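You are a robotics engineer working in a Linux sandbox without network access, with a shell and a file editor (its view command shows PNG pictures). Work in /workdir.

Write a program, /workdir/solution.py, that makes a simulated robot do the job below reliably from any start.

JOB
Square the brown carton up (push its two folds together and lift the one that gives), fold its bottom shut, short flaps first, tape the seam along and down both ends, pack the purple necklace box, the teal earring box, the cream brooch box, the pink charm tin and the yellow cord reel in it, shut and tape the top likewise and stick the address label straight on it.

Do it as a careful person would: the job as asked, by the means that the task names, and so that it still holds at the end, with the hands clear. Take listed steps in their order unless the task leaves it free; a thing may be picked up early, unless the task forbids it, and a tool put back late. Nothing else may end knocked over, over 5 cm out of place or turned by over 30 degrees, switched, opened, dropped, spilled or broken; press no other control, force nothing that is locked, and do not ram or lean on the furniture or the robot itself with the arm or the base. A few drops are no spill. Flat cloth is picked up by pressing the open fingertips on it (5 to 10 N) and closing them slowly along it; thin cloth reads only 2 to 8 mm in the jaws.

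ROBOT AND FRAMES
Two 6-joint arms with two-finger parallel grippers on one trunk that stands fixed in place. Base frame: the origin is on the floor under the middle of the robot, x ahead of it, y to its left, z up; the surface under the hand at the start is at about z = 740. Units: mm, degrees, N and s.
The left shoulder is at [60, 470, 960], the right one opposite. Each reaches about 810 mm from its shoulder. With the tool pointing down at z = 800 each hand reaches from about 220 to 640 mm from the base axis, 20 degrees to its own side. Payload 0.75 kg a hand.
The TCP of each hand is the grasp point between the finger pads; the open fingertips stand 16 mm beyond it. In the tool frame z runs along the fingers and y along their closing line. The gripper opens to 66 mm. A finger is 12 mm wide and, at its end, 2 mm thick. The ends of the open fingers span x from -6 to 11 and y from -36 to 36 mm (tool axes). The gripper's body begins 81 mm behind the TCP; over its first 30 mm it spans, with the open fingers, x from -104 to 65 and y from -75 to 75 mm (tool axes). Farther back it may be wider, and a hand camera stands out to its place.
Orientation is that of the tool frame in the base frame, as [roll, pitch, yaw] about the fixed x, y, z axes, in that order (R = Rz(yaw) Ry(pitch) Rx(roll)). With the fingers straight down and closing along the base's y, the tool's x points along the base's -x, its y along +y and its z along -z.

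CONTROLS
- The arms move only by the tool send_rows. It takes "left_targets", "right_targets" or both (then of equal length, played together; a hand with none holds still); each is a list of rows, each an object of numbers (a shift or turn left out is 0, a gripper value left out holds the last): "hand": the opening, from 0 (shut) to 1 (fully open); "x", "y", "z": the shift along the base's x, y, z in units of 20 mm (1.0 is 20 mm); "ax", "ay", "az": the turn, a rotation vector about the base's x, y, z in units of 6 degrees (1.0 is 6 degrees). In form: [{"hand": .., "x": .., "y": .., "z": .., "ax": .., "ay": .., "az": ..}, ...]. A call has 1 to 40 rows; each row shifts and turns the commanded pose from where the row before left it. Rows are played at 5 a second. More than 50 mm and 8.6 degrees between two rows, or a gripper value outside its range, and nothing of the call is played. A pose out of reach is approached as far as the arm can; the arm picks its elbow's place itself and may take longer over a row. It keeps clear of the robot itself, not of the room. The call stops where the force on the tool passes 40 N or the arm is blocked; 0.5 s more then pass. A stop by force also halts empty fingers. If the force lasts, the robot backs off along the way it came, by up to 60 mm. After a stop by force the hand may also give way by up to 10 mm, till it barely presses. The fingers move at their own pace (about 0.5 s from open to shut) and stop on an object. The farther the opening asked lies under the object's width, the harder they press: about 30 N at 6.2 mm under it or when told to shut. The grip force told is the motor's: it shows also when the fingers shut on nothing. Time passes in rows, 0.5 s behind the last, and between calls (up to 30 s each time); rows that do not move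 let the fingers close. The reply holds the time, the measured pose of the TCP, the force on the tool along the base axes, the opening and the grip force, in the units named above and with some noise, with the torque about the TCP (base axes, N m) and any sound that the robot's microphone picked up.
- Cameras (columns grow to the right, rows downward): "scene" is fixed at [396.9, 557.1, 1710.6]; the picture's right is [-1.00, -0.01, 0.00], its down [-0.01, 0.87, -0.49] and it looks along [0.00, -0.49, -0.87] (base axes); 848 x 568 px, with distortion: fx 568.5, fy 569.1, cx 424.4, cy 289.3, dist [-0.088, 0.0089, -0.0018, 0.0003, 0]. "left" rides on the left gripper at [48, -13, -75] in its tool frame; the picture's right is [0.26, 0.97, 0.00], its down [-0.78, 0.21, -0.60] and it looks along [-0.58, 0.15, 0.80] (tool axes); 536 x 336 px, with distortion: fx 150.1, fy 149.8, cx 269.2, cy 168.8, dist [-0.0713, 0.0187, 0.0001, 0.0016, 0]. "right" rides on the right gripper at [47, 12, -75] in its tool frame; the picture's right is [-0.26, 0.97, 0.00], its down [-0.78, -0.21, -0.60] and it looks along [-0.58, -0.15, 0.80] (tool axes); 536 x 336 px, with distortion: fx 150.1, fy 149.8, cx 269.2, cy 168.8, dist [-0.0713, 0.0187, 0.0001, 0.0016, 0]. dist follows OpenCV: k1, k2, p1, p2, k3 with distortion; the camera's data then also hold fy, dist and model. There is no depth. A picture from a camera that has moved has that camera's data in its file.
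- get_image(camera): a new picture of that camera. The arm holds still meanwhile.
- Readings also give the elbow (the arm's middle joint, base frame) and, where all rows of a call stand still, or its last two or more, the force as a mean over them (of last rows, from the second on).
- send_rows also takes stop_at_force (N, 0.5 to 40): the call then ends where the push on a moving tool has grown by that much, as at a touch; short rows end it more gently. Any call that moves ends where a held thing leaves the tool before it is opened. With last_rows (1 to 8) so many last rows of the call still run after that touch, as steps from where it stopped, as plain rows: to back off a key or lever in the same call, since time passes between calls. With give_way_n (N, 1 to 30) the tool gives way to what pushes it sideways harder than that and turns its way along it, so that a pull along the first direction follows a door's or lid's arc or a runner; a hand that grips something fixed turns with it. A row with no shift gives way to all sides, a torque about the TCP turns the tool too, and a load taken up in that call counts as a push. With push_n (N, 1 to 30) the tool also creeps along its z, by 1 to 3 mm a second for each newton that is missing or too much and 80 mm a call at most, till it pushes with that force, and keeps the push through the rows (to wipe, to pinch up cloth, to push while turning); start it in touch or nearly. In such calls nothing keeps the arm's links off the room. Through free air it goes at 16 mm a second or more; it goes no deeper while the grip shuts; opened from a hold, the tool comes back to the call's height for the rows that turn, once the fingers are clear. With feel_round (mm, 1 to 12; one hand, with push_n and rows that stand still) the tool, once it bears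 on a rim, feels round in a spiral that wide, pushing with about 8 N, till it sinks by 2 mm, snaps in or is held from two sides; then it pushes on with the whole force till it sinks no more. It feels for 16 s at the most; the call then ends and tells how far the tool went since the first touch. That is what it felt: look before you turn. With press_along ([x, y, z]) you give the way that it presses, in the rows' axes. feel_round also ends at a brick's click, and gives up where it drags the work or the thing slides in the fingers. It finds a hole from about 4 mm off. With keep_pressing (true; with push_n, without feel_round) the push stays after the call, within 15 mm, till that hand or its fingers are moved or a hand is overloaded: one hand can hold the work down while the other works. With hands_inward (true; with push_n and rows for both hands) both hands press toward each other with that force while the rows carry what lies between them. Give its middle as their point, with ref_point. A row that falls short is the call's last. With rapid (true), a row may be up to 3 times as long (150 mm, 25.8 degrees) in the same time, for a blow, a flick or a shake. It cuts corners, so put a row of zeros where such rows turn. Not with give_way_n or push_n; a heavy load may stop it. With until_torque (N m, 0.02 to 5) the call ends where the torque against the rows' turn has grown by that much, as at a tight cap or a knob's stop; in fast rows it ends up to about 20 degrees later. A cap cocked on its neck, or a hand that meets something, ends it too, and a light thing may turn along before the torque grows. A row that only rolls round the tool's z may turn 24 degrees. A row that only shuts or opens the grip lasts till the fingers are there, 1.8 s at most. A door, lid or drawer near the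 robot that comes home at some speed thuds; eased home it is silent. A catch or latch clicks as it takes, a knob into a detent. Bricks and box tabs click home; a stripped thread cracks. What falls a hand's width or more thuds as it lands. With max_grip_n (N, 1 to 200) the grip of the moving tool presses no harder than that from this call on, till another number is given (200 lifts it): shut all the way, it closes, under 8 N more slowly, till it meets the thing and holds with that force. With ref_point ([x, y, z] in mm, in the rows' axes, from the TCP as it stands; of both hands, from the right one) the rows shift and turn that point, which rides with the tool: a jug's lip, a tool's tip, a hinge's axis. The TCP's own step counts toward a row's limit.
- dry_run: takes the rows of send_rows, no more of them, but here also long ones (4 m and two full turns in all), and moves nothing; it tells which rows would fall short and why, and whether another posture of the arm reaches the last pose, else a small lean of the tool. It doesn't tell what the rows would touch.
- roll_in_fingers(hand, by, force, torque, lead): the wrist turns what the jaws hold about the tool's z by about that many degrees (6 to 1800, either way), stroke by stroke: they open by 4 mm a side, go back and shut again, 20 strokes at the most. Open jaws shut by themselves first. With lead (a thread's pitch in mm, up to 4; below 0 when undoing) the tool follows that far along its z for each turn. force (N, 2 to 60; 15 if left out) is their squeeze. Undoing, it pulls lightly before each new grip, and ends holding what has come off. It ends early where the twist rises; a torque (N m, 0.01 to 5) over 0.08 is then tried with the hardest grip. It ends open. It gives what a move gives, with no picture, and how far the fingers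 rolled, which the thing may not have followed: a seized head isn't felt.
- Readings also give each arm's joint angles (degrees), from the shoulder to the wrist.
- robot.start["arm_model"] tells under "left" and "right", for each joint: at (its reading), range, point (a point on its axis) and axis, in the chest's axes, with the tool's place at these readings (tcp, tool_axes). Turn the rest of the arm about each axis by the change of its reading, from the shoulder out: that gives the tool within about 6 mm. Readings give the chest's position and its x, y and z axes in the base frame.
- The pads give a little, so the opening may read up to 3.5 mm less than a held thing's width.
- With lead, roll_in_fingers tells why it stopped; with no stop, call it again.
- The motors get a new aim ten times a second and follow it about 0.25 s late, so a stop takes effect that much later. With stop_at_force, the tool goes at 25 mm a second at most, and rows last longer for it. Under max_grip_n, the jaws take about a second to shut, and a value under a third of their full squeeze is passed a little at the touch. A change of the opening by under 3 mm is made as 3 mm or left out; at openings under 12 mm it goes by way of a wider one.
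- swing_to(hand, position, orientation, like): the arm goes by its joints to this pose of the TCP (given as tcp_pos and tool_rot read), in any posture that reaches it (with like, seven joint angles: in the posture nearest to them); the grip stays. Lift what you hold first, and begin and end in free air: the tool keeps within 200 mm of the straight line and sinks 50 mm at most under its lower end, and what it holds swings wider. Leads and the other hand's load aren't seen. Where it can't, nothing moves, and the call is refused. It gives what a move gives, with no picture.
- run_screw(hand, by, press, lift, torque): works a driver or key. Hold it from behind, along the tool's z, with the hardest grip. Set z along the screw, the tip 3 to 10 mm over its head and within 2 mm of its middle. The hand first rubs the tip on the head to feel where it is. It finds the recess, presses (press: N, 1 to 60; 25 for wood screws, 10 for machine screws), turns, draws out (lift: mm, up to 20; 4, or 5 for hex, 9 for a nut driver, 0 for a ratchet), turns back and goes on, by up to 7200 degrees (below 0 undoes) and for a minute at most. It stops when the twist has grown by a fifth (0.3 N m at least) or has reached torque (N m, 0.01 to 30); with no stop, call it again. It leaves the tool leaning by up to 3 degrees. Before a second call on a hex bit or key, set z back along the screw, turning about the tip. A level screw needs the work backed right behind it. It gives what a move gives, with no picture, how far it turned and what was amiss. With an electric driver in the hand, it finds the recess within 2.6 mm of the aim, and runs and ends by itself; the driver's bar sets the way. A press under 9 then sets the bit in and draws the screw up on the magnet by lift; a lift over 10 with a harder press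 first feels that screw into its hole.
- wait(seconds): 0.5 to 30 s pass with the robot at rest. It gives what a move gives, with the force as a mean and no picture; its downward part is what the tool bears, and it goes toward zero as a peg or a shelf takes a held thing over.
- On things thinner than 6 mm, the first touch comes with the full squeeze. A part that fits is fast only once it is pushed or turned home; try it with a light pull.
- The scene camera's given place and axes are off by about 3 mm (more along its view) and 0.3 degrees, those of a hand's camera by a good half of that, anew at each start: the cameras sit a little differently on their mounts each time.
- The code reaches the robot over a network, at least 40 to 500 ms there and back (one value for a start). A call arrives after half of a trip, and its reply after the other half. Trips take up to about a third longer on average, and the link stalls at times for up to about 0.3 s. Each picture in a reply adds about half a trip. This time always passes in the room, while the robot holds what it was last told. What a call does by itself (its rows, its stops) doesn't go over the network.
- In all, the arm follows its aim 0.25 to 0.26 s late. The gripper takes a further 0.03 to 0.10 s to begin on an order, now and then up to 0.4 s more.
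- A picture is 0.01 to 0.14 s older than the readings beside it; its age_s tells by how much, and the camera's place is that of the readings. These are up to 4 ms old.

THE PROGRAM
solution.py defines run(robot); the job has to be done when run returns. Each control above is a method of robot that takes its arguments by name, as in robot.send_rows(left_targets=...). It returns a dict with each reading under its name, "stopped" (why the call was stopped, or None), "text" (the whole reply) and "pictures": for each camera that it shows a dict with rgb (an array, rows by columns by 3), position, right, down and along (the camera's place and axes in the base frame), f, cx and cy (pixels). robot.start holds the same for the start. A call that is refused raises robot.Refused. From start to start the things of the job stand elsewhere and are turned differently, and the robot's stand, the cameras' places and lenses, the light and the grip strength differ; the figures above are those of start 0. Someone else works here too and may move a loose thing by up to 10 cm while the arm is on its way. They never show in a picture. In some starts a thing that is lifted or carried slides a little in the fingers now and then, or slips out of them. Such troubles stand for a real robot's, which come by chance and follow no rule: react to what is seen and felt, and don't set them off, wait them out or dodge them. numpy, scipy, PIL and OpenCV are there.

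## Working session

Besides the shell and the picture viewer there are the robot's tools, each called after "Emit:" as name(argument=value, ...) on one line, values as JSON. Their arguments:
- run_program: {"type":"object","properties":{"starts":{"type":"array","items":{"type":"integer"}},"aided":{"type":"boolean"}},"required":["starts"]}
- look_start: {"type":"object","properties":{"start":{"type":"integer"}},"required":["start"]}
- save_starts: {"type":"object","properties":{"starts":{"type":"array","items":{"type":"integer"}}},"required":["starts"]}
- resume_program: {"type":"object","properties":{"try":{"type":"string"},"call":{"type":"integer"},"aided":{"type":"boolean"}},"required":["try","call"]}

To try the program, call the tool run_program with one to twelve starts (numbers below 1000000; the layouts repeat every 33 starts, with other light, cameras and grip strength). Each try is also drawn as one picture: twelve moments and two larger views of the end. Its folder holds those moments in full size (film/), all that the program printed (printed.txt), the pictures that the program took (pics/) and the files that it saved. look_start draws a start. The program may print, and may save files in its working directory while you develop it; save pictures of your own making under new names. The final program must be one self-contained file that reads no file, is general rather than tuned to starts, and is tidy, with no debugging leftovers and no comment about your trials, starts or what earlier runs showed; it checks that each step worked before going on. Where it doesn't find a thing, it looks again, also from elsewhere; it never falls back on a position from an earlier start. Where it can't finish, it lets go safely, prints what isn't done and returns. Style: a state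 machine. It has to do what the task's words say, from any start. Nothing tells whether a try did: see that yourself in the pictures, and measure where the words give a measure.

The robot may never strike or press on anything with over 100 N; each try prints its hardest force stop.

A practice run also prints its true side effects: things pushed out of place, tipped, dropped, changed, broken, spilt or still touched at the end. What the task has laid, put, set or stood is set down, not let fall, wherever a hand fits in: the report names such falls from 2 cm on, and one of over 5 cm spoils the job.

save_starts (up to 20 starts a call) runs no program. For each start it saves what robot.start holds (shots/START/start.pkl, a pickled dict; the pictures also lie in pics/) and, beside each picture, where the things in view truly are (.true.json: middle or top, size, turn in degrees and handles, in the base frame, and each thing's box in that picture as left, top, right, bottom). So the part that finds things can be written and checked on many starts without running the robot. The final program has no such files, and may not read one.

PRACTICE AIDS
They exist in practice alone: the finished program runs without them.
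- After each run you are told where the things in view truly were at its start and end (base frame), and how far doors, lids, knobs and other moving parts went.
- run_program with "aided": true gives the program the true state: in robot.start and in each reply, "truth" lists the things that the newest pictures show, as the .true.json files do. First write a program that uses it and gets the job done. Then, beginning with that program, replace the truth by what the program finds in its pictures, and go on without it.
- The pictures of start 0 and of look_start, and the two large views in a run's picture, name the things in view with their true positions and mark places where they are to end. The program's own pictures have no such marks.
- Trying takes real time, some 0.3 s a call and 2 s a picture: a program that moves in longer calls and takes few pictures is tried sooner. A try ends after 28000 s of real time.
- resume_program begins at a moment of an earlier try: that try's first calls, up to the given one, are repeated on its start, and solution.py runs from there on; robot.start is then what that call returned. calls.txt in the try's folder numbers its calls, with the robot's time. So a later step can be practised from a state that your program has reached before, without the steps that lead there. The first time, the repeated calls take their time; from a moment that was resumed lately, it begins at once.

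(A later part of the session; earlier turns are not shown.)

```bash
cd /workdir; cat src/job.py | sed -n 1,460p
```

```text
from eyes import *

# ---------------------------------------------------------------- the job

PARK = {side: watching(side, (370, 0, 830), 380) for side in SIDE}
GAZES = (((330, 260, 1000), 50, -60, -120), ((240, 260, 1000), 30, 0, 60), ((300, 380, 1040), 38, 0, 0), ((420, 400, 950), 0, 0, 180),
         ((500, 280, 920), 45, -60, -120), ((300, 90, 1040), 32, 0, 0), ((510, 110, 910), 30, -90, 60), ((250, -30, 910), 50, 0, 0),
         ((250, 110, 910), 30, 90, 60), ((300, 60, 1000), 10, 0, 150))
WORK, SEAM = vec(368, -40), -33.0
FOLDING, PACKING = vec(350, -15), vec(360, 20)
SHUT = 84.0                      # short flaps that stand at less would jam the long ones
FLOOR = TABLE + 8
SLOTS = dict(zip(GOODS, ((28, 0, 0), (-29, 32, 0), (-29, -32, 0), (0, 28, 32), (0, -28, 30))))       # along, across, up
SLACK = 20.0                     # how much wider than the folds the fingertips come down
OPENING = ((15, 14, 23), (25, 9, 23), (35, 5, 24), (45, 2, 26), (60, 0, 30), (80, 0, 35), (100, 0, 40))   # corner, squeeze, lean
LANDING = ((112, None, 42, 42), (124, None, 45, 45), (136, None, 48, 48), (124, 36, 48, 48), (114, 28, 45, 46),
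           (106, 20, 41, 44), (100, 12, 37, 42), (96, 6, 35, 42), (92, 2.5, 35, 42))                   # corner, roll, leans
GUN_GRIP = place((-4, 0, 16), (-38, -17, -26), aim(leaning(-X, 40), x=X))
RIM = LENGTH / 2 + CARD + ROLLER_RADIUS          # from the carton's middle to the roller's on an end wall
FAR_SLANT, NEAR_SLANT = 205.0, 124.0
UNKNOWN = [block((235, 700), (-700, 540), (TABLE, 835)), block((0, 400), (-330, 250), (-100, 0), pose((665, 0, TABLE), rot(Y, -50)))]
MOST_TRIES = 6
DABS = (47, 28, 9, -9, -28, -47)
TAPE_TRIES = ((0, 0), (0, 4), (14, 2), (-14, 2))         # how far off the seam, and how much harder


class Job:
    """The state machine. Each state does one step and names the next; check looks at the carton and finds what it needs."""

    def __init__(self, hands, eyes):
        self.hands, self.eyes, self.room, self.arm = hands, eyes, hands.room, hands.arm
        self.things = self.room.things
        self.state, self.stage = "survey", None
        self.tries, self.chosen = collections.Counter(), collections.Counter()
        self.guesses = []                # how else the carton may lie, if the last step went wrong
        self.taped, self.doubted, self.packed = [], [], []
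        self.homes = {}                  # where things were taken from
        self.aside = 0.0                 # how far off the seam the gun is led
        self.packing = PACKING
        self.stowing = self.pinched = self.label_place = None
        self.labelled = False

    def step(self):
        self.stage = self.state, len(self.taped), len(self.packed)
        self.tries[self.stage] += 1
        most = MOST_TRIES * (6 if self.state in ("check", "recover", "make_room") else 1)
        try:
            self.state = "give_up" if self.tries[self.stage] > most else getattr(self, self.state)()
        except (Trouble, np.linalg.LinAlgError) as trouble:
            print(f"{self.state}: {trouble}")
            self.state = {"give_up": "finish", "finish": None, "survey": "survey"}.get(self.state, "recover")

    def check(self):
        """Looks at the carton and names the step that it needs next."""
        views = self.watch()
        carton = self.carton
        if not carton.stands():
            return "stand_upright" if self.taped else "stand_up" if carton.corner > 55 else "make_room"
        end = upper(carton)
        if self.packed and carton.flaps[TOP, "left"] < 20: self.note("in", [round(self.eyes.coloured(views, n, self.things[n].T), 2) for n in self.packed[-1:]])
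        if end in self.taped and end not in self.doubted and self.label_place is None and not self.eyes.tape_on(views, carton):
            self.taped.remove(end)
            self.doubted.append(end)
        if end in self.taped:
            if end == BOTTOM:
                return "flip"
            if self.label_place is not None:
                self.label_place = self.eyes.label_on(views, self.label_place)
            return "fetch_label" if self.label_place is None else "finish" if self.labelled else "smooth_label"
        short, long = (sorted(carton.flaps[end, wall] for wall in pair) for pair in (SHORT, LONG))
        off, askew = gap(carton.T, self.station())
        if long[1] >= 25:
            return "fold_long" if long[0] < 25 else "line_up" if off > 15 or askew > 3 else "fetch_gun"
        if (off > 25 or askew > 8) and self.tries["drag", len(self.taped), len(self.packed)] < 3 and (end == BOTTOM or short[0] < 25):
            return "drag"
        if end == TOP and len(self.packed) < len(GOODS):
            return "spread" if long[1] > -45 else "take_goods"
        return "fold_short" if short[0] < SHUT else "fold_long"

    def station(self):
        """The pose at which the standing carton is best worked on, as its flaps stand."""
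        carton, end = self.carton, upper(self.carton)
        short, long = ([carton.flaps[end, wall] for wall in pair] for pair in (SHORT, LONG))
        if max(long) >= 25 or end == BOTTOM and min(short) >= SHUT:
            place, seam = WORK, SEAM
        else:
            place, seam = (self.packing, SEAM) if end == TOP else (FOLDING, 90)
        return pose((*place, carton.T[2, 3]), rot(Z, wrap(seam - heading(carton.T[:3, 0]), 180)) @ carton.T[:3, :3])

    def recover(self):
        """Stops pressing, lets go of the carton, draws both hands back and goes on with what they still hold."""
        hands = self.hands
        for side, arm in self.arm.items():
            if arm.load and arm.jaws < 12:
                arm.load, arm.weight = None, 0.0
            if not arm.load and arm.squeeze > 5 and not (side == "right" and self.pinched):
                hands.grip(**{side: min(arm.jaws + 25, OPEN)}, max_grip_n=200)
        hands.move(push={side: 0 * Z for side in SIDE}, least=3)
        for side, arm in self.arm.items():
            for _ in range(2):
                ways = [shifted(arm.goal, way * 35) for way in (unit(Z - arm.goal[:3, 2] + 1e-6), Z, -arm.goal[:3, 2], Y * SIDE[side])]
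                way, room = best(ways, lambda T: self.rate({side: [T]}), 5)
                if room > -100:
                    hands.move(**{side: way}, step=8)
        self.see()
        if self.arm["left"].load:
            return "stow_goods" if self.stowing and self.tries[self.stage] % 3 and gap(self.carton.T, self.station())[0] < 30 else "shift_goods"
        return "return_gun" if self.arm["right"].load else "lay_label" if self.pinched else "check"

    def give_up(self):
        """Puts back what the hands hold."""
        if self.arm["right"].load:
            self.return_gun()
        if self.arm["left"].load:
            self.set_down(self.homes[self.arm["left"].load.name])
        return "finish"

    def finish(self):
        """Says what is not done, and leaves the hands open and clear."""
        undone = ["taping the bottom"] * (BOTTOM not in self.taped) + [f"packing the {name}" for name in GOODS if name not in self.packed]
        undone += ["taping the top"] * (TOP not in self.taped) + ["sticking the label on"] * (not self.labelled)
        print("Not done: " + ", ".join(undone) + "." if undone else "The carton is packed, taped and labelled.")
        self.hands.travel(**PARK, jaws={side: OPEN for side in SIDE if not self.arm[side].load})
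        return None

    @property
    def carton(self):
        return self.things["carton"]

    def expect(self, T=None, corner=None, **flaps):
        """Notes what has become of the carton."""
        self.guesses += [self.carton] * (T is not None)
        self.things["carton"] = carton = self.carton.copy(T, corner)
        carton.flaps.update({(upper(carton), wall): angle for wall, angle in flaps.items()})

    def goals(self, *sides):
        return {side: self.arm[side].goal for side in sides or SIDE}

    def rate(self, ways, but=(), opening=None):
        return self.room.rate(ways, but, opening)

    def choose(self, choices, rate, enough):
        """The first choice that leaves enough room, or else most; one that this step has tried before counts for less."""
        k, room = best(range(len(choices)), lambda k: min(rate(choices[k]), enough) - 5 * self.chosen[self.stage, k], enough)
        self.note("chose", k, room)
        self.chosen[self.stage, k] += 1
        return choices[k]

    def see(self):
        """Looks at the carton from where the hands are. Gives the pictures if they show it."""
        views = self.eyes.look("scene", *SIDE)
        carton = self.eyes.carton(views, [self.carton] + self.guesses, upper(self.carton) not in self.taped)
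        if carton:
            self.things["carton"] = carton
        return carton and views

    def watch(self):
        """Both hands stand back and look at the carton, from elsewhere if they don't see it."""
        middle = self.carton.T[:3, 3] * [1, 1, 0] + Z * min(self.carton.T[2, 3] + 30, 860)
        for target in (middle, vec(400, -20, 840), vec(460, -20, 800)):
            poses = {side: watching(side, target) for side in SIDE}
            if self.rate(together([poses])) > 0:
                self.hands.travel(**poses, jaws={side: 0 for side in SIDE})
                if views := self.see():
                    self.guesses = []
                    return views
        if not self.taped and self.eyes.find("carton", self.eyes.look("scene", *SIDE)):
            raise Trouble("the carton lies flat in another place")
        raise Trouble("the carton is not to be seen")

    def approach(self, poses, opening):
        self.hands.travel(**poses, jaws={side: opening for side in poses})
        self.still_standing()

    def still_standing(self):
        """Makes sure, just before the hands close in, that the carton is where it was seen."""
        carton = self.eyes.carton(self.eyes.look("scene", *SIDE), [self.carton], False) or self.carton
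        off, askew = gap(carton.T, self.carton.T)
        if off > 12 or askew > 5:
            self.things["carton"] = carton
            raise Trouble("the carton has been moved")
        return carton

    def sight(self, side, name, hover):
        """Looks at a thing from close by, again if it is not where it was, and with both hands from afar if it is gone."""
        thing = self.things[name]
        for _ in range(3):
            before = thing.T
            if self.rate({side: [T := hover(thing)]}) > -10:
                self.hands.travel(**{side: T}, jaws={side: OPEN})
                if self.eyes.thing(name, "scene", side):
                    if np.linalg.norm(before[:3, 3] - thing.T[:3, 3]) < 20:
                        return thing
                    continue
            self.hands.travel(**{side: gaze(side, *GAZES[0]), other(side): PARK[other(side)]}, jaws={side: 0})
            self.eyes.thing(name, "scene", *SIDE)
        raise Trouble(f"the {name} is not to be found")

    def still_there(self, side, thing):
        """Makes sure, just before a hand closes in, that a thing lies where it was seen."""
        before = thing.T
        seen = self.eyes.thing(thing.name, "scene", side) or self.tries[self.stage] > 2
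        if not seen or np.linalg.norm(before[:3, 3] - thing.T[:3, 3]) > 7:
            raise Trouble(f"the {thing.name} has been moved")
        thing.T = before

    def still_holding(self, side):
        if self.arm[side].jaws < 12:
            raise Trouble(f"the {self.arm[side].load.name} has slipped out")

    def seize(self, width, *sides, **options):
        """Shuts the jaws, and makes sure that they hold something of a width."""
        self.hands.grip(**{side: 0 for side in sides}, **options)
        if not all(max(width - 6, 1) < self.arm[side].jaws < width + 4 for side in sides):
            raise Trouble("the jaws have missed, and read " + " and ".join(f"{self.arm[side].jaws:.0f} mm" for side in sides))

    def overlook(self, side, thing):
        """A pose from which a hand sees a thing from close by."""
        p = thing.T[:3, 3]
        ways = [(rot(Z, turn) @ level(shoulder(side) - p), lean) for lean in (10, 25, 40) for turn in (0, 90 * SIDE[side], -90 * SIDE[side])]
        poses = [place(Z * 150, p, aim(leaning(way, lean), x=-way * sign)) for way, lean in ways for sign in (1, -1)]
        return best(poses, lambda T: self.rate({side: [T]}, (), OPEN), 15)[0]

    def survey(self):
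        """Both hands look at the table from many poses, to learn where they truly are and where the things lie."""
        views, again = [], self.tries[self.stage] - 1
        self.things.clear()
        self.things["unknown"] = Thing("unknown", np.eye(4), UNKNOWN)
        for k in range(len(GAZES)):
            poses = {side: shifted(gaze(side, *GAZES[k - late]), Z * 12 * again) for side, late in zip(SIDE, (0, len(GAZES) // 2))}
            self.hands.travel(**poses, jaws={side: 0 for side in SIDE})
            views += self.eyes.look(*SIDE, *["scene"] * (k in (2, 7)))
        del self.things["unknown"]
        if missing := self.eyes.survey(views):
            raise Trouble("not found: " + ", ".join(missing))
        return "check"

    # ------------------------------------------------------------ squaring up

    def room_at_folds(self, carton):
        """How much room the hands have to get under the folds of the lying carton."""
        poses = hooks(carton, (23, 23), SLACK, {side: p[2] - 2 for side, p in folds(carton).items()})
        return self.rate(together([lifted(poses, 60), poses]), ("table", "carton"), OPEN)

    def make_room(self):
        """Slides the flat carton to where both folds can be got at, unless they can be where it lies."""
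        carton, room = self.carton, self.room_at_folds(self.carton)
        if room >= 3 or carton.corner > 12 or self.tries[self.stage] > 3 + 2 * self.tries["square", 0, 0]:
            return "square"
        middle, yaw = carton.T[:3, 3], heading(carton.T[:3, 0])
        places = [shifted(turn_about(middle, Z, turn - yaw) @ carton.T, vec(x, y, middle[2]) - middle)
                  for x in range(380, 520, 20) for y in range(-110, 50, 10) for turn in range(60, 121, 10)]
        places.sort(key=lambda T: np.dot(gap(carton.T, T), (1, 3)))

        def rate(T):
            moved = carton.copy(T)
            space = self.room.space(moved.boxes(), ("carton",))
            return space - 100 if space < 8 else self.room_at_folds(moved)

        goal, most = best(places, rate, 9)
        self.note("room", room, most, goal[:2, 3], heading(goal[:3, 0]))
        if most < room + 3:
            return "square"
        self.slide(goal, middle * [1, 1, 0] + Z * (TABLE + 10), level(carton.T[:3, 0]) * 110, 40)
        return "check"

    def slide(self, goal, middle, apart, above):
        """Both hands press on the carton, to either side of its middle, and slide it over the table."""
        hands = self.hands
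        moves = [blend(self.carton.T, goal, s) @ inv(self.carton.T) for s in np.linspace(0, 1, 6)]

        def ways(choice):
            out = {}
            for side, (lean, roll) in zip(SIDE, choice):
                way = apart * SIDE[side]
                T = fingertips(middle + way, aim(leaning(way, lean), x=-way) @ rot(Z, roll))
                out[side] = [shifted(T, Z * above)] + [M @ T for M in moves]
            return out

        stances = [(lean, roll) for lean in (7, 15, 23) for roll in (0, 90, -90)]
        left, right = ([stance for stance in stances if self.rate({side: ways((stance, stance))[side]}, ("carton", "table"), 20) > 6] or stances[-3:]
                       for side in SIDE)
        choice, room = best([(a, b) for a in left for b in right], lambda choice: self.rate(ways(choice), ("carton", "table"), 20), 8)
        self.note(choice, room)
        poses = ways(choice)
        self.approach(ends(poses, 0), 20)
        self.expect(goal)
        hands.move(**ends(poses, 1), step=8, rest=0)
        hands.move(push={side: -Z * 14 for side in SIDE}, least=3)
        hands.move(**{side: way[2:] for side, way in poses.items()}, step=8, turn=3)
        last = ends(poses, -1)
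        hands.move(**{side: shifted(T, np.clip((T - self.arm[side].at)[:3, 3], -12, 12) * [1, 1, 0]) for side, T in last.items()}, step=4)
        hands.move(**lifted(last, 12), push={side: 0 * Z for side in SIDE}, step=4, rest=0)
        hands.move(**lifted(last, above), step=12)

    def square(self):
        """Pushes the two folds together, lifts them as they give, bends the tube past square and lays it down."""
        hands, flat = self.hands, self.carton
        along = level(flat.T[:3, 0])
        inward = {side: -along * SIDE[side] for side in SIDE}

        def edges():
            return {side: apply(self.arm[side].at, EDGE) for side in SIDE}

        def squeeze(force, down=0):
            return {side: inward[side] * force - Z * down * (side == "left") for side in SIDE}

        def hooked(tube):
            apart, wanted = (np.linalg.norm(both["left"] - both["right"]) for both in (edges(), folds(tube)))
            if apart < wanted - 18:
                raise Trouble("a hand has slipped off its fold")

        ajar = flat.corner > 8
        rise = {"left": 0.0, "right": WIDTH * sind(flat.corner) * ajar}
        start = hooks(flat, (23, 23), SLACK, {side: TABLE + rise[side] for side in SIDE})
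        self.approach(lifted(start, 50), OPEN)
        hands.free(**lifted(start, 18), step=12)
        hands.touch(-Z, 20, **lifted({"left": start["left"]} if ajar else start, 8))
        table = {side: edges()["left" if ajar else side][2] for side in SIDE}
        if max(table.values()) > TABLE + 9:
            raise Trouble("a hand has come down on something")
        height = table["right"] + max(2.5, rise["right"] - 3)
        hands.move(left=shifted(self.arm["left"].at, -Z * 1.5), right=hooks(flat, (23, 23), SLACK, {side: height for side in SIDE})["right"], step=4)
        for _ in range(4):
            off = 0.6 * (height - edges()["right"][2])
            hands.move(right=shifted(self.arm["right"].goal, inward["right"] * SLACK / 5 + Z * off), step=3, rest=2)
            self.note(edges(), [round(np.linalg.norm(arm.force)) for arm in self.arm.values()])
        hands.move(push=squeeze(5 if ajar else 12, 3), least=4)
        self.note(edges(), [round(np.linalg.norm(arm.force)) for arm in self.arm.values()])
        toward = -level(flat.T[:3, 2])
        for force in () if ajar else (16, 20, 24):
            hands.move(left=shifted(self.arm["left"].goal, toward * 3), right=shifted(self.arm["right"].goal, toward * 3 + Z * 5),
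                       push=squeeze(force, 3), least=4)
        self.note("pinched", table, edges(), [round(np.linalg.norm(arm.force)) for arm in self.arm.values()])
        hooked(flat)
        self.guesses += [lying(apply(flat.T, (-LENGTH / 2 + WIDTH * cosd(flat.corner) / 2, 0, 0)), along, corner, 0) for corner in (2, 20, 40)]
        floor = np.mean(list(table.values())) - 1.5
        middle = sum(edges().values()) / 2

        def raised(corner, lift=0.0):
            tube = lying(Z * (floor + lift), along, corner, even_roll(corner))
            return tube.copy(shifted(tube.T, (middle - tube.T[:3, 3]) * [1, 1, 0]))

        for corner, force, lean in [step for step in OPENING if step[0] > flat.corner]:
            hands.move(**hooks(raised(corner), (lean, lean), -5), push=squeeze(force), step=6, turn=3, rest=0)
            hooked(raised(corner))

        def landing(crease):
            tubes = [lying(vec(*crease, floor + 4 * (corner > 120)), Y, corner, roll or even_roll(corner)) for corner, roll, *_ in LANDING]
            return tubes, [hooks(tube, step[2:], -5) for tube, step in zip(tubes, LANDING)]

        def rate(crease):
            tubes, poses = landing(crease)
            away = {side: shifted(T, Y * SIDE[side] * 20) for side, T in poses[-1].items()}
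            return min(self.room.space(tubes[-1].boxes(), ("carton",)) - 10, self.rate(together(poses[2::3] + [away]), ("table", "carton"), OPEN))

        crease, _ = best([(x, y) for y in range(-140, -250, -15) for x in (470, 490, 450)], rate, 10)
        tubes, poses = landing(crease)
        here, there = raised(100, 8), lying(vec(*crease, floor + 8), Y, 100, even_roll(100))
        carry = [hooks(here.copy(blend(here.T, there.T, s)), (40, 40), -5) for s in np.linspace(0, 1, 6)]
        self.guesses += [lying(vec(*crease, TABLE + CARD), Y, corner, 0) for corner in (20, 45, 65, 120)]
        self.things["carton"] = lying(vec(*crease, TABLE + CARD), Y, 85, 0)
        hands.move(**together(carry + poses[:3]), step=6, turn=3, rest=15)
        hands.move(**together(poses[3:]), step=6, turn=3)
        hands.move(left=shifted(self.arm["left"].goal, Y * 20), step=4)
        hands.move(left=shifted(self.arm["left"].goal, Z * 80), right=shifted(self.arm["right"].goal, -Y * 45), step=6)
        return "check"

    def upend(self, end, among, goals, staggers):
        """Takes the lying carton by two flaps at the end that faces the robot, and stands it with that end up."""
        hands, carton = self.hands, self.carton
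        walls = {side: carton.facing(Y * SIDE[side], among) for side in SIDE}
        up = max((sign * axis for axis in np.eye(3)[:2] for sign in (1, -1)), key=lambda axis: carton.T[2, :3] @ axis)

        def grips(carton, pitch, stagger, depth=18):
            way = carton.T[:3, :3] @ up
            flaps = {side: carton.flap(end, wall, 0) for side, wall in walls.items()}
            return {side: pose(apply(F, Z * (FLAP - depth)) + way * stagger * SIDE[side], aim(-F[:3, 2] * cosd(pitch) - way * sind(pitch), x=-way))
                    for side, F in flaps.items()}

        def plan(goal, pitch, stagger):
            path = tumble(carton.copy(corner=90), goal)
            grip, R = grips(carton, pitch, stagger), aim(-Z, x=-goal[:3, :3] @ up)
            leave = [{side: pose(T[:3, 3], R) for side, T in grips(path[-1], 0, stagger, depth).items()} for depth in (10, -30)]
            return [{side: backed(T, 45) for side, T in grip.items()}, grip], [grips(step, pitch, stagger) for step in path], leave

        def rate(choice):
            space = self.room.space(carton.copy(choice[0]).boxes(), ("carton",))
            return space - 100 if space < 10 else self.rate(together(sum(plan(*choice), [])), ("carton",), 40)

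        choice = self.choose([(goal, pitch, stagger) for goal in goals for stagger in staggers for pitch in (30, 26, 34, 22)], rate, 12)
        (near, grip), way, leave = plan(*choice)
        self.approach(near, 40)
        hands.free(**grip, step=10)
        self.seize(CARD, *SIDE)
        self.expect(choice[0], 90)
        hands.move(**together(way[:-1]), step=12, turn=4, rest=0)
        hands.move(**way[-1], step=4)
        hands.grip(left=30, right=30)
        hands.move(**together(leave), step=10, turn=5)

    def stand_up(self):
        self.upend(BOTTOM, SHORT, [standing(FOLDING, 90, BOTTOM)], [0])
        return "check"

    # ------------------------------------------------------------ folding

    def fold(self, choices, singly, jointly, force, but):
        """Bends two facing flaps in: one by one, with the other hand bracing the carton, and then both on together."""
        hands, carton = self.hands, self.carton
        end = upper(carton)

        def at(choice, angle, out=0.0, up=0.0):
            poses = {}
            for side, (wall, leans, aside, x) in choice.items():
                outward = carton.wall(wall)[:3, 1]
                R = aim(rot(outward, aside) @ leaning(outward, np.interp(angle, *leans)), x=x)
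                radius = np.interp(angle, (0, 25, 45, 90, 165), (44, 46, 52, 48, 40))
                T = on_flap(carton, wall, angle, radius, R) if angle >= 0 else shifted(on_flap(carton, wall, angle, FLAP, R), -Z * (FLAP - radius))
                poses[side] = shifted(T, outward * out + Z * up)
            return poses

        def bend(sides, start, stop, force, **options):
            poses = together([at(choice, angle) for angle in np.linspace(start, stop, 2 + round(abs(stop - start)) // 12)])
            hands.move(**{side: poses[side] for side in sides}, **options,
                       push={side: -carton.flap(end, choice[side][0], stop)[:3, 1] * force for side in sides})

        def rate(choice):
            poses = [at(choice, first, 28, 55), at(choice, first, 20)] + [at(choice, angle) for angle in np.linspace(first, jointly or singly, 6)]
            return min(self.rate(together(poses), but, 0), self.rate(together([at(choice, 0, 12, -50)]), but, 0))

        first = min(0, *(carton.flaps[end, wall] for wall, *_ in choices[0].values()))
        choice = self.choose(choices, rate, 5 if jointly else 8)
        self.approach(at(choice, first, 28, 55), 0)
        hands.free(**at(choice, first, 20), step=12)
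        if first < -10:
            bend(SIDE, first, -10, 1, step=8, rest=0)
        for side in SIDE:
            brace = other(side)
            hands.move(**{side: at(choice, 0, 12)[side], brace: at(choice, 0, 12, -50)[brace]}, step=12, rest=0)
            hands.move(**{side: at(choice, 0)[side], brace: at(choice, 0, 1, -50)[brace]}, step=6, rest=0)
            bend([side], 0, 35, force / 2, step=6, rest=0)
            bend([side], 35, singly, force, step=8, rest=5 if jointly else 15 if first > -10 else 35)
            bend([side], singly, 20, 0, step=14, rest=0)
            hands.move(**{side: at(choice, 0, 12)[side], brace: at(choice, 0, 12, -50)[brace]}, step=12, rest=0)
        if jointly:
            hands.move(**at(choice, 0, 12), step=12, rest=0)
            bend(SIDE, 20, 90, force / 2, step=8, rest=0)
            bend(SIDE, 90, jointly, force, step=8, rest=30)
            bend(SIDE, jointly, 50, 0, step=12, rest=0)
        hands.move(**at(choice, 0, 20, 50))

    def fold_short(self):
        """Bends both short flaps far in, so that they come to rest shut."""
        carton = self.carton
        walls = {side: carton.facing(vec(-0.5, 1, 0) * SIDE[side], SHORT) for side in SIDE}
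        crease = np.cross(Z, carton.wall(walls["left"])[:3, 1])
        crease *= np.sign(crease @ -X)
        leans = (90, 140, 175), (15, 0, -6)
        self.fold([{"left": (walls["left"], leans, left, crease * a), "right": (walls["right"], leans, right, crease * b)}
```

```bash
cd /workdir; cat src/job.py | sed -n 460,902p
```

```text
        self.fold([{"left": (walls["left"], leans, left, crease * a), "right": (walls["right"], leans, right, crease * b)}
                   for right in (4, -4, 15, -15, 25, -25) for left in (4, -4) for a in (1, -1) for b in (1, -1)],
                  88, 165, 3, SHORT + GOODS)
        self.expect(**{wall: 90.0 for wall in SHORT})
        return "check"

    def drag(self):
        """Takes the open carton by a flap that stands upright, and drags it to where it is worked on next."""
        hands, carton = self.hands, self.carton
        end, goal = upper(carton), self.station()

        def way(choice):
            side, wall, lean = choice
            F = carton.flap(end, wall)
            crease = np.cross(Z, level(F[:3, 1]))
            grip = pose(apply(F, Z * (FLAP - 15)), aim(leaning(crease, lean), x=-crease))
            poses = [blend(shifted(carton.T, Z), shifted(goal, Z), s) @ inv(carton.T) @ grip for s in np.linspace(0, 1, 10)]
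            return [shifted(grip, Z * 50), grip] + poses + [shifted(poses[-1], Z * 45)]

        walls = sorted((wall for wall in WALLS if abs(carton.flaps[end, wall]) < 25), key=lambda wall: carton.wall(wall)[0, 3])
        if not walls:
            raise Trouble("the carton has no flap to be taken by")
        choice = self.choose([(side, wall, lean) for wall in walls for side in ("right", "left") for lean in (0, -10, -20, 10, 20)],
                             lambda choice: self.rate({choice[0]: way(choice)}, ("carton",) + GOODS, 40), 10)
        side, poses = choice[0], way(choice)
        self.approach({side: poses[0]}, 40)
        hands.free(**{side: poses[1]}, step=10)
        self.seize(CARD, side)
        self.guesses += [carton.copy(blend(carton.T, goal, s)) for s in (0.33, 0.67)]
        self.expect(goal)
        hands.move(**{side: poses[2:-1]}, step=10, turn=4)
        hands.grip(**{side: 40})
        hands.move(**{side: poses[-1]})
        return "check"

    def fold_long(self):
        """Folds both long flaps down on the short ones; they spring half open again."""
        carton = self.carton
        walls = {side: carton.facing(Y * SIDE[side], LONG) for side in SIDE}
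        toward = -seam_frame(carton)[:3, 0]
        leans = (0, 90), (20, 35)
        self.fold([{"left": (walls["left"], leans, left, toward), "right": (walls["right"], leans, right, toward)}
                   for left in (0, -10, -18, 10) for right in (0, 12, -12)],
                  96, None, 4.5 if upper(carton) == BOTTOM else 6, ("carton",) + GOODS)
        self.expect(**{wall: 45.0 for wall in LONG})
        return "check"

    def line_up(self):
        """Slides the shut carton to where the gun can reach both its ends."""
        seam = seam_frame(self.carton)
        self.slide(self.station(), seam[:3, 3], seam[:3, 1] * 52, 60)
        return "check"

    # ------------------------------------------------------------ taping

    def fetch_gun(self):
        """The right hand takes the tape gun by its handle, close to the roll."""
        hands, arm = self.hands, self.arm["right"]
        gun = self.sight("right", "gun", lambda gun: shifted(gun.T @ GUN_GRIP, Z * 130))
        grip = gun.T @ GUN_GRIP
        hands.travel(right=shifted(grip, Z * 70), jaws={"right": OPEN})
        self.still_there("right", gun)
        hands.free(right=shifted(grip, Z * 12), step=12, within=4)
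        hands.touch(-Z, 21, right=shifted(grip, Z * 6))
        hands.move(right=shifted(arm.at, Z * 1.5), step=4)
        self.seize(24, "right")
        self.homes.setdefault("gun", gun.T)
        arm.load, arm.hold = gun, inv(arm.at) @ gun.T
        hands.move(right=shifted(arm.goal, Z * 40), step=8, rest=0)
        arm.weight = 4.0
        hands.move(right=shifted(arm.goal, Z * 120), step=12)
        if not self.eyes.held("right"):
            raise Trouble("the gun does not sit right in the hand")
        return "hold_flaps"

    def press(self, T, above):
        """The left hand comes down on the carton and stays there, pressing."""
        self.hands.travel(left=shifted(T, Z * above), jaws={"left": OPEN})
        self.hands.move(left=T, step=8, rest=0)
        self.hands.move(push={"left": -Z * 20}, least=3)

    def let_up(self):
        self.hands.move(left=shifted(self.arm["left"].goal, Z * 25), push={"left": 0 * Z}, step=10)

    def hold_flaps(self):
        """The left hand presses both long flaps shut."""
        poses = [seam_frame(self.carton) @ fingertips((-60, 0, 0), aim(leaning(-X, lean), x=X)) for lean in (25, 30, 35)]
        self.press(best(poses, lambda T: self.rate({"left": [shifted(T, Z * 85), T]}, ("carton",), OPEN), 4)[0], 85)
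        self.expect(**{wall: 90.0 for wall in LONG})
        self.things["carton"] = self.still_standing()
        self.aside = 0.0
        return "tape_far_end"

    def roll(self, *way, along=0.0, down=0.0, step=4, **options):
        """Takes the gun's roller through places by the seam, pressing so; tells how often tape was heard to come off."""
        hands, seam = self.hands, seam_frame(self.carton) @ pose(Y * self.aside)
        before = hands.heard["rip"]
        hands.move(right=[gun_pose(seam, *place) @ inv(self.arm["right"].hold) for place in way] or None,
                   push={"right": seam[:3, 0] * along - Z * down}, step=step, turn=3, **options)
        self.still_holding("right")
        if along or down: self.note("roll", way[-1:], along, down, "rips", hands.heard["rip"] - before, "F", np.linalg.norm(self.arm["right"].force))
        return hands.heard["rip"] - before

    def tape_far_end(self):
        """Sticks the tape's end on the far wall and brings it up over the edge."""
        self.hands.travel(right=gun_pose(seam_frame(self.carton), RIM + 30, 40, 190) @ inv(self.arm["right"].hold), step=25)
        self.eyes.held("right")
        for self.aside, more in TAPE_TRIES:
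            force = 17 + more
            self.roll((RIM + 25, 0, FAR_SLANT), (RIM + 25, -38, FAR_SLANT), step=12, rest=0)
            heard = self.roll((RIM, -38, FAR_SLANT), along=-force, least=6)
            if heard + self.roll((RIM, -10, FAR_SLANT), along=-force, step=3):
                break
        else:
            raise Trouble("the tape does not stick to the far wall")
        self.roll((RIM, 2, FAR_SLANT), along=-force)
        self.roll((RIM - 10, 10, FAR_SLANT), least=4)
        self.eyes.held("right")
        self.roll((RIM + 2, 10, 192), (RIM - 6, 19, 188), (LENGTH / 2, 20, 183), (LENGTH / 2 - 6, 16, 175), rest=0)
        return "tape_seam"

    def lay(self, start, end):
        """Rolls along a stretch of the seam, again if need be, till the tape is heard to stick all the way."""
        slant = lambda along: np.interp(along, (-100, 100), (150, 172))
        wanted, heard, middle = round((start - end) / 20) - 1, 0, self.aside
        for aside in (0, 12, -12):
            self.aside = middle + aside
            self.roll((start, 16, slant(start)), step=12, rest=0)
            heard += self.roll((start, ROLLER_RADIUS, slant(start)), down=10, least=2)
            heard += self.roll((end, ROLLER_RADIUS, slant(end)), down=10, step=3.4)
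            if heard >= wanted:
                return
            self.roll((end, 20, slant(end)))
        raise Trouble("the tape does not stick along the seam")

    def tape_seam(self):
        """Tapes the far half of the seam, moves the holding hand aside and tapes the near half."""
        self.lay(LENGTH / 2 - 6, 22)
        self.let_up()
        self.press(seam_frame(self.carton) @ fingertips((0, 56, 0), aim(leaning(Y, 35), x=-Y)), 25)
        self.eyes.held("right")
        self.lay(22, 10 - LENGTH / 2)
        return "tape_near_end"

    def tape_near_end(self):
        """Rolls the tape down the near wall and draws the gun away till the tape parts."""
        self.roll((10 - LENGTH / 2, 15, 138), least=2)
        self.eyes.held("right")
        self.roll((6 - RIM, 16, 132), (-RIM - 4, 8, NEAR_SLANT), rest=0)
        middle = self.aside
        for aside, more in TAPE_TRIES:
            self.aside, force = middle + aside, 13 + more
            self.roll((-RIM - 5, -6, NEAR_SLANT), rest=0)
            heard = self.roll((-RIM, -6, NEAR_SLANT), along=force, least=5)
            if heard + self.roll((-RIM, -46, NEAR_SLANT), along=force, step=3):
                break
            self.roll((-RIM - 8, -46, NEAR_SLANT))
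        else:
            raise Trouble("the tape does not stick to the near wall")
        self.roll((-RIM - 25, -25, 132), step=6, rest=0)
        self.roll((-RIM - 30, 20, 142), (-RIM - 10, 60, 155), step=12)
        self.let_up()
        self.taped.append(upper(self.carton))
        return "return_gun"

    def return_gun(self):
        """Lays the gun down where it was taken from."""
        hands, arm = self.hands, self.arm["right"]
        home = self.homes["gun"]
        hands.travel(left=PARK["left"], right=shifted(home @ GUN_GRIP, Z * 80), step=25)
        self.eyes.held("right")
        down = home @ GUN_GRIP
        hands.free(right=shifted(down, Z * 30), step=12, within=4)
        arm.weight = 2.0
        hands.touch(-Z, 24, right=shifted(down, Z * 9))
        hands.move(right=shifted(arm.at, Z * 1.5), step=4)
        arm.load.T, arm.load, arm.weight = home, None, 0.0
        hands.grip(right=OPEN)
        hands.move(right=shifted(arm.goal, Z * 130))
        if self.eyes.thing("gun", "scene", "right") and np.dot(gap(self.things["gun"].T, home), (1, 2)) < 40:
            del self.homes["gun"]
        return "check"

    # ------------------------------------------------------------ packing

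    def flip(self):
        """Clasps the carton between both hands, turns it straight and lays it on its far end, with its open top toward the robot."""
        hands, carton = self.hands, self.carton
        askew = heading(seam_frame(carton)[:3, 0])
        turning = [carton.copy(turn_about(carton.T[:3, 3], Z, -askew * s) @ carton.T) for s in np.linspace(0, 1, 5)]
        grips = [clasp(step, tilt) for step, tilt in zip(turning, (30, 24, 16, 8, 4))]

        def path(place):
            return tumble(turning[-1], pose((*place, 0), rot(Y, 90) @ turning[-1].T[:3, :3]))

        def rate(place):
            poses = carried(grips[-1], turning[-1], path(place))
            return min(self.room.space(path(place)[-1].boxes(), ("carton",)), self.rate(together(poses + [withdrawn(poses[-1], 20)]), ("carton",), 40))

        place = self.choose([(x, y) for x in (465, 455, 445) for y in (0, -20, 20, -40)], rate, 8)
        poses = carried(grips[-1], turning[-1], path(place))
        self.approach(withdrawn(grips[0], 28), 40)
        hands.free(**withdrawn(grips[0], 9), step=10)
        hands.move(**grips[0], step=4, rest=0)
        hands.move(push=squeezing(grips[0], 7), least=3, rest=0)
        self.guesses += turning[2::2]
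        self.expect(path(place)[-1].T)
        hands.move(**together(grips[1:]), push=squeezing(grips[-1], 13), step=10, turn=4)
        hands.move(**together(poses[:-1]), step=10, turn=4, rest=0)
        hands.move(**poses[-1], step=4)
        hands.move(**withdrawn(poses[-1], 20), push=squeezing(poses[-1], 0), step=4)
        return "check"

    def stand_upright(self):
        places = [PACKING + by for by in ((0, 0), (-8, 8), (0, -15), (0, -30), (0, -45), (0, -60), (0, -75))]
        self.upend(TOP, LONG, [standing(place, SEAM + 180 * (self.carton.T[2, 0] < 0), TOP) for place in places], [-55, -70, 55])
        self.packing = self.carton.T[:2, 3]
        return "check"

    def spread(self):
        """Bends both long flaps far outward, so that they stay open wide enough for the hand."""
        hands, carton = self.hands, self.carton
        walls = {side: carton.facing(Y * SIDE[side], LONG) for side in SIDE}
        outward = {side: carton.wall(wall)[:3, 1] for side, wall in walls.items()}

        def at(out, up, lean=25):
            return {side: fingertips(apply(carton.flap(TOP, wall, 0), (0, out, up)), aim(leaning(outward[side], lean), x=-seam_frame(carton)[:3, 0]))
                    for side, wall in walls.items()}

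        def arc(start, end):
            return [at(55 * sind(a) - 3 * cosd(a), 55 * cosd(a) + 3 * sind(a), np.interp(a, (45, 100), (22, 10))) for a in np.linspace(start, end, 6)]

        self.approach(at(-26, 110), 0)
        hands.free(**at(-26, 60), step=12)
        hands.move(**together([at(0, 54), at(37, 41)]), step=6, push={side: way * 4 for side, way in outward.items()}, rest=0)
        hands.move(**together(arc(45, 118)), step=8, push={side: -Z * 4 for side in SIDE}, rest=35)
        hands.move(**together(arc(118, 55)), step=12, push={side: 0 * Z for side in SIDE}, rest=0)
        hands.move(**lifted(self.goals(), 70))
        self.expect(**{wall: -66.0 for wall in LONG})
        return "check"

    def pick(self, thing, grip):
        """The left hand takes one of the goods and lifts it."""
        hands, arm = self.hands, self.arm["left"]
        hands.travel(left=shifted(grip, Z * 55), jaws={"left": OPEN})
        self.still_there("left", thing)
        hands.free(left=shifted(grip, Z * 22), step=12)
        hands.move(left=grip, step=6)
        if arm.at[2, 3] > grip[2, 3] + 6:
            raise Trouble(f"a finger has come down on the {thing.name}")
        self.seize(2 * thing.parts[0].half[np.abs(grip[:3, 1] @ thing.T[:3, :2]).argmax()], "left", max_grip_n=14, rest=6)
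        self.homes[thing.name] = thing.T
        arm.opening, arm.load, arm.hold = arm.jaws, thing, inv(arm.at) @ thing.T
        hands.move(left=shifted(grip, Z * 55), step=12)
        self.still_holding("left")

    def put(self, way, opening):
        """The left hand takes what it holds down along some poses, lets go and comes back."""
        hands, arm = self.hands, self.arm["left"]
        hands.move(left=way[0], step=12)
        hands.free(left=way[1], step=12)
        hands.move(left=way[2:], step=7)
        if arm.at[2, 3] > way[-1][2, 3] + 10:
            raise Trouble(f"the {arm.load.name} does not go down")
        arm.load.T, arm.load = arm.at @ arm.hold, None
        hands.grip(left=opening, max_grip_n=200)
        hands.move(left=way[::-1], step=12)

    def set_down(self, T):
        arm = self.arm["left"]
        self.hands.travel(left=shifted(T @ inv(arm.hold), Z * 56), step=35)
        self.still_holding("left")
        self.eyes.held("left")
        self.put([shifted(T @ inv(arm.hold), Z * up) for up in (56, 23, 1)], OPEN)

    def way_in(self, name, tilt, sign):
        """The poses that take one of the goods to its place in the carton, clear of where the short flaps will swing."""
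        seam, (along, across, up) = seam_frame(self.carton), SLOTS[name]
        tip = FLOOR + up + 2 * SHAPES[name][0].half[2] - 8 - seam[2, 3]
        R = aim(-Z, x=Y * sign) @ rot(Y, tilt)
        return [seam @ fingertips((along * share, across, max(tip, z)), R) for share, z in ((0.4, 55), (0.4, 15), (0.4, -15), (1, -40), (1, -99))]

    def take_goods(self):
        """Picks up the next of the goods, with a grip that leaves room to set it down in the carton."""
        name = GOODS[len(self.packed)]
        thing = self.sight("left", name, lambda thing: self.overlook("left", thing))
        half = thing.parts[0].half

        def grip(yaw, tilt):
            return thing.T @ fingertips(Z * (half[2] - 10), rot(Z, yaw) @ aim(-Z, x=X) @ rot(Y, tilt))

        yaws = range(0, 360, 30) if thing.parts[0].drum else (0, 180)
        taking = {(yaw, tilt): self.room_to_take(thing, grip(yaw, tilt)) for yaw in yaws for tilt in (0, 10, -10)}
        if max(taking.values()) < 3:
            if np.all(np.abs(apply(inv(self.carton.T), thing.T[:3, 3])) < (LENGTH / 2, WIDTH / 2, HEIGHT / 2)):
                self.packed.append(name)
                return "check"
            return self.bring_near(thing)
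        putting = {(tilt, sign): self.rate({"left": self.way_in(name, tilt, sign)}, GOODS + ("bottom flap", "table"), 2 * half[1] + 8) + 3
                   for tilt in (0, 10, -10) for sign in (1, -1)}
        yaw, tilt, sign = self.choose([(yaw, tilt, sign) for tilt, sign in putting for yaw in yaws],
                                      lambda choice: min(taking[choice[:2]], putting[choice[1:]]), 8)
        self.stowing = tilt, sign, inv(grip(yaw, tilt)) @ thing.T
        self.pick(thing, grip(yaw, tilt))
        return "stow_goods"

    def stow_goods(self):
        """Sets what the left hand holds down in the carton."""
        arm, (tilt, sign, meant) = self.arm["left"], self.stowing
        name = arm.load.name
        self.hands.travel(left=self.way_in(name, tilt, sign)[0], step=35)
        self.still_standing()
        self.eyes.held("left")
        self.still_holding("left")
        if gap(meant, arm.hold)[0] > 15 or meant[:3, 2] @ arm.hold[:3, 2] < cosd(15):
            return "shift_goods"
        slip = (meant - arm.hold)[:3, 3] * [1, 0, 1]
        self.put([T @ pose(slip) for T in self.way_in(name, tilt, sign)], 2 * SHAPES[name][0].half[1] + 8)
        self.packed.append(name)
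        return "check"

    def room_to_take(self, thing, grip):
        return self.rate({"left": [shifted(grip, Z * 55), grip]}, (thing.name, "board", "table"), OPEN)

    def bring_near(self, thing):
        """Takes one of the goods that lies too far off with the hand leaning back, and sets it down within reach."""
        box, middle = thing.parts[0], thing.T[:3, 3]
        back = level(shoulder("left") - middle)
        turns = range(0, 360, 30) if box.drum else range(0, 360, 90 if 2 * box.half[0] < 58 else 180)
        grips = []
        for lean, turn, along in itertools.product((15, 20, 25, 30, 35), turns, (0, 25, -25) if box.half[0] > 50 else (0,)):
            R = aim(leaning(back, lean), x=rot(Z, turn) @ thing.T[:3, 0])
            if abs(R[2, 1]) < sind(23):
                grips.append(fingertips(apply(thing.T, (along, 0, box.half[2] - 11 - 10 * abs(R[2, 1]))), R))
        grip, room = best(sorted(grips, key=lambda T: abs(T[2, 1])), lambda T: self.room_to_take(thing, T), 4)
        if room < -4:
            raise Trouble(f"the {thing.name} lies out of reach")

        def spot(x, y):
            T = pose((x, y, 0), thing.T[:3, :3])
            ground = self.room.ground(box.moved(T))
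            return ground and shifted(T, Z * (ground + box.half[2]))

        def rate(T):
            moved = T @ inv(thing.T)
            return min(self.room.space([box.moved(T)], (thing.name, "board")) - 15, self.room_to_take(thing, moved @ grip),
                       max(self.room_to_take(thing, T @ fingertips(Z * (box.half[2] - 10), aim(-Z, x=X * sign))) for sign in (1, -1)))

        spots = [T for x in range(320, 560, 30) for y in range(200, 480, 30) if (T := spot(x, y)) is not None]
        goal, space = best(sorted(spots, key=lambda T: gap(T, thing.T)[0]), rate, 15)
        self.note("bring near", thing.name, grip[2, :3], room, goal[:3, 3], space)
        self.stowing = None
        self.pick(thing, grip)
        self.homes[thing.name] = goal
        return "shift_goods"

    def shift_goods(self):
        """Sets what the left hand holds down on the table, to take it anew."""
        self.set_down(self.homes[self.arm["left"].load.name])
        return "check"

    # ------------------------------------------------------------ labelling

    def fetch_label(self):
        """Pinches the end of the label that stands out from the feeder, and peels it off."""
        hands = self.hands
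        label = self.sight("right", "label", lambda label: self.overlook("right", label))

        def way(choice):
            grip = label.T @ pinch(*choice)
            return [backed(grip, 45), grip, shifted(grip, label.T[:3, :3] @ vec(-8, 0, 20)), shifted(grip, Z * 90)]

        choices = [(pitch, slant, sign) for pitch in (45, 55, 62, 70) for slant in (-25, -35, -15, -45, 0, -55, 25, 45) for sign in (-1, 1)]
        choice = self.choose(choices, lambda choice: self.rate({"right": way(choice)}, ("label",), 46), 6)
        near, grip, *away = way(choice)
        hands.travel(right=near, jaws={"right": 46})
        self.still_there("right", label)
        hands.free(right=backed(grip, 25), step=10)
        hands.move(right=grip, step=6)
        hands.grip(right=0, rest=6)
        hands.move(right=away, step=6)
        if self.eyes.coloured(self.eyes.look("right"), "label", label.T) > 0.35:
            raise Trouble("the label is still on the feeder")
        self.pinched, self.labelled = choice, False
        return "lay_label"

    def dabbing(self):
        """The left hand's pose over a point along the label."""
        def on(along, up, choice):
            toward, lean, sign = choice
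            return self.label_place @ fingertips((along, 0, up), aim(leaning(rot(Z, toward) @ X, lean), x=X * sign))

        choice, room = best([(toward, lean, sign) for toward in (0, 180) for lean in (22, 15) for sign in (1, -1)],
                            lambda choice: self.rate({"left": [on(25, 50, choice), on(52, 0, choice), on(-52, 0, choice)]}, ("carton", "label"), 36), 6)
        self.note(choice, room)
        return functools.partial(on, choice=choice)

    def lay_label(self):
        """Lets the label's hanging end touch the carton and lays the rest out from there; the left hand pins it while the right lets go."""
        hands, seam = self.hands, seam_frame(self.carton)
        _, slant, sign = self.pinched

        def way(place):
            return [place @ shifted(pinch(40, slant, sign), vec(99 - 99 * cosd(a), 0, 99 * sind(a) + 3)) for a in (70, 55, 45, 35, 25, 15, 5)]

        places = [seam @ pose(Y * 26 * side, rot(Z, turn)) for turn in (180, 0) for side in (1, -1)]
        place, room = best(places, lambda place: self.rate({"right": way(place)}, ("label",), 0), 4)
        self.note((inv(seam) @ place)[:2, 3], room)
        poses = way(place)
        hands.travel(right=shifted(poses[0], Z * 35), step=25, but=("label",))
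        self.still_standing()
        for T in poses:
            hands.free(right=T, step=6)
        self.label_place = place
        on = self.dabbing()
        hands.travel(left=on(25, 40), jaws={"left": 36}, but=("label",))
        hands.free(left=on(25, 12), step=10)
        hands.move(left=on(25, 0), step=4, rest=0)
        hands.move(push={"left": -Z * 10}, least=4)
        self.pinched = None
        hands.move(right=shifted(self.arm["right"].goal, Z * 5), jaws={"right": 16}, rest=4)
        hands.move(right=[shifted(self.arm["right"].goal, place[:3, :3] @ d) for d in (vec(-20, 0, 0), vec(-45, 0, 8), vec(-60, 0, 50))], step=4)
        hands.move(left=shifted(self.arm["left"].goal, Z * 50), push={"left": 0 * Z}, step=10)
        return "check"

    def smooth_label(self):
        """The left hand dabs the label down from end to end; wiping would drag the carton."""
        hands, on = self.hands, self.dabbing()
        self.approach({"left": on(DABS[0], 40)}, 36)
        for along in DABS:
            hands.move(left=[on(along, 12), on(along, 0)], step=10, rest=0)
            hands.move(push={"left": -Z * 12}, least=3)
            hands.move(left=on(along, 12), push={"left": 0 * Z}, step=6, rest=0)
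        hands.move(left=on(DABS[-1], 50), step=10)
        self.labelled = True
        return "check"


def run(robot):
    hands = Mover(robot)
    job = Job(hands, Eyes(hands))
    while job.state:
        job.step()
```

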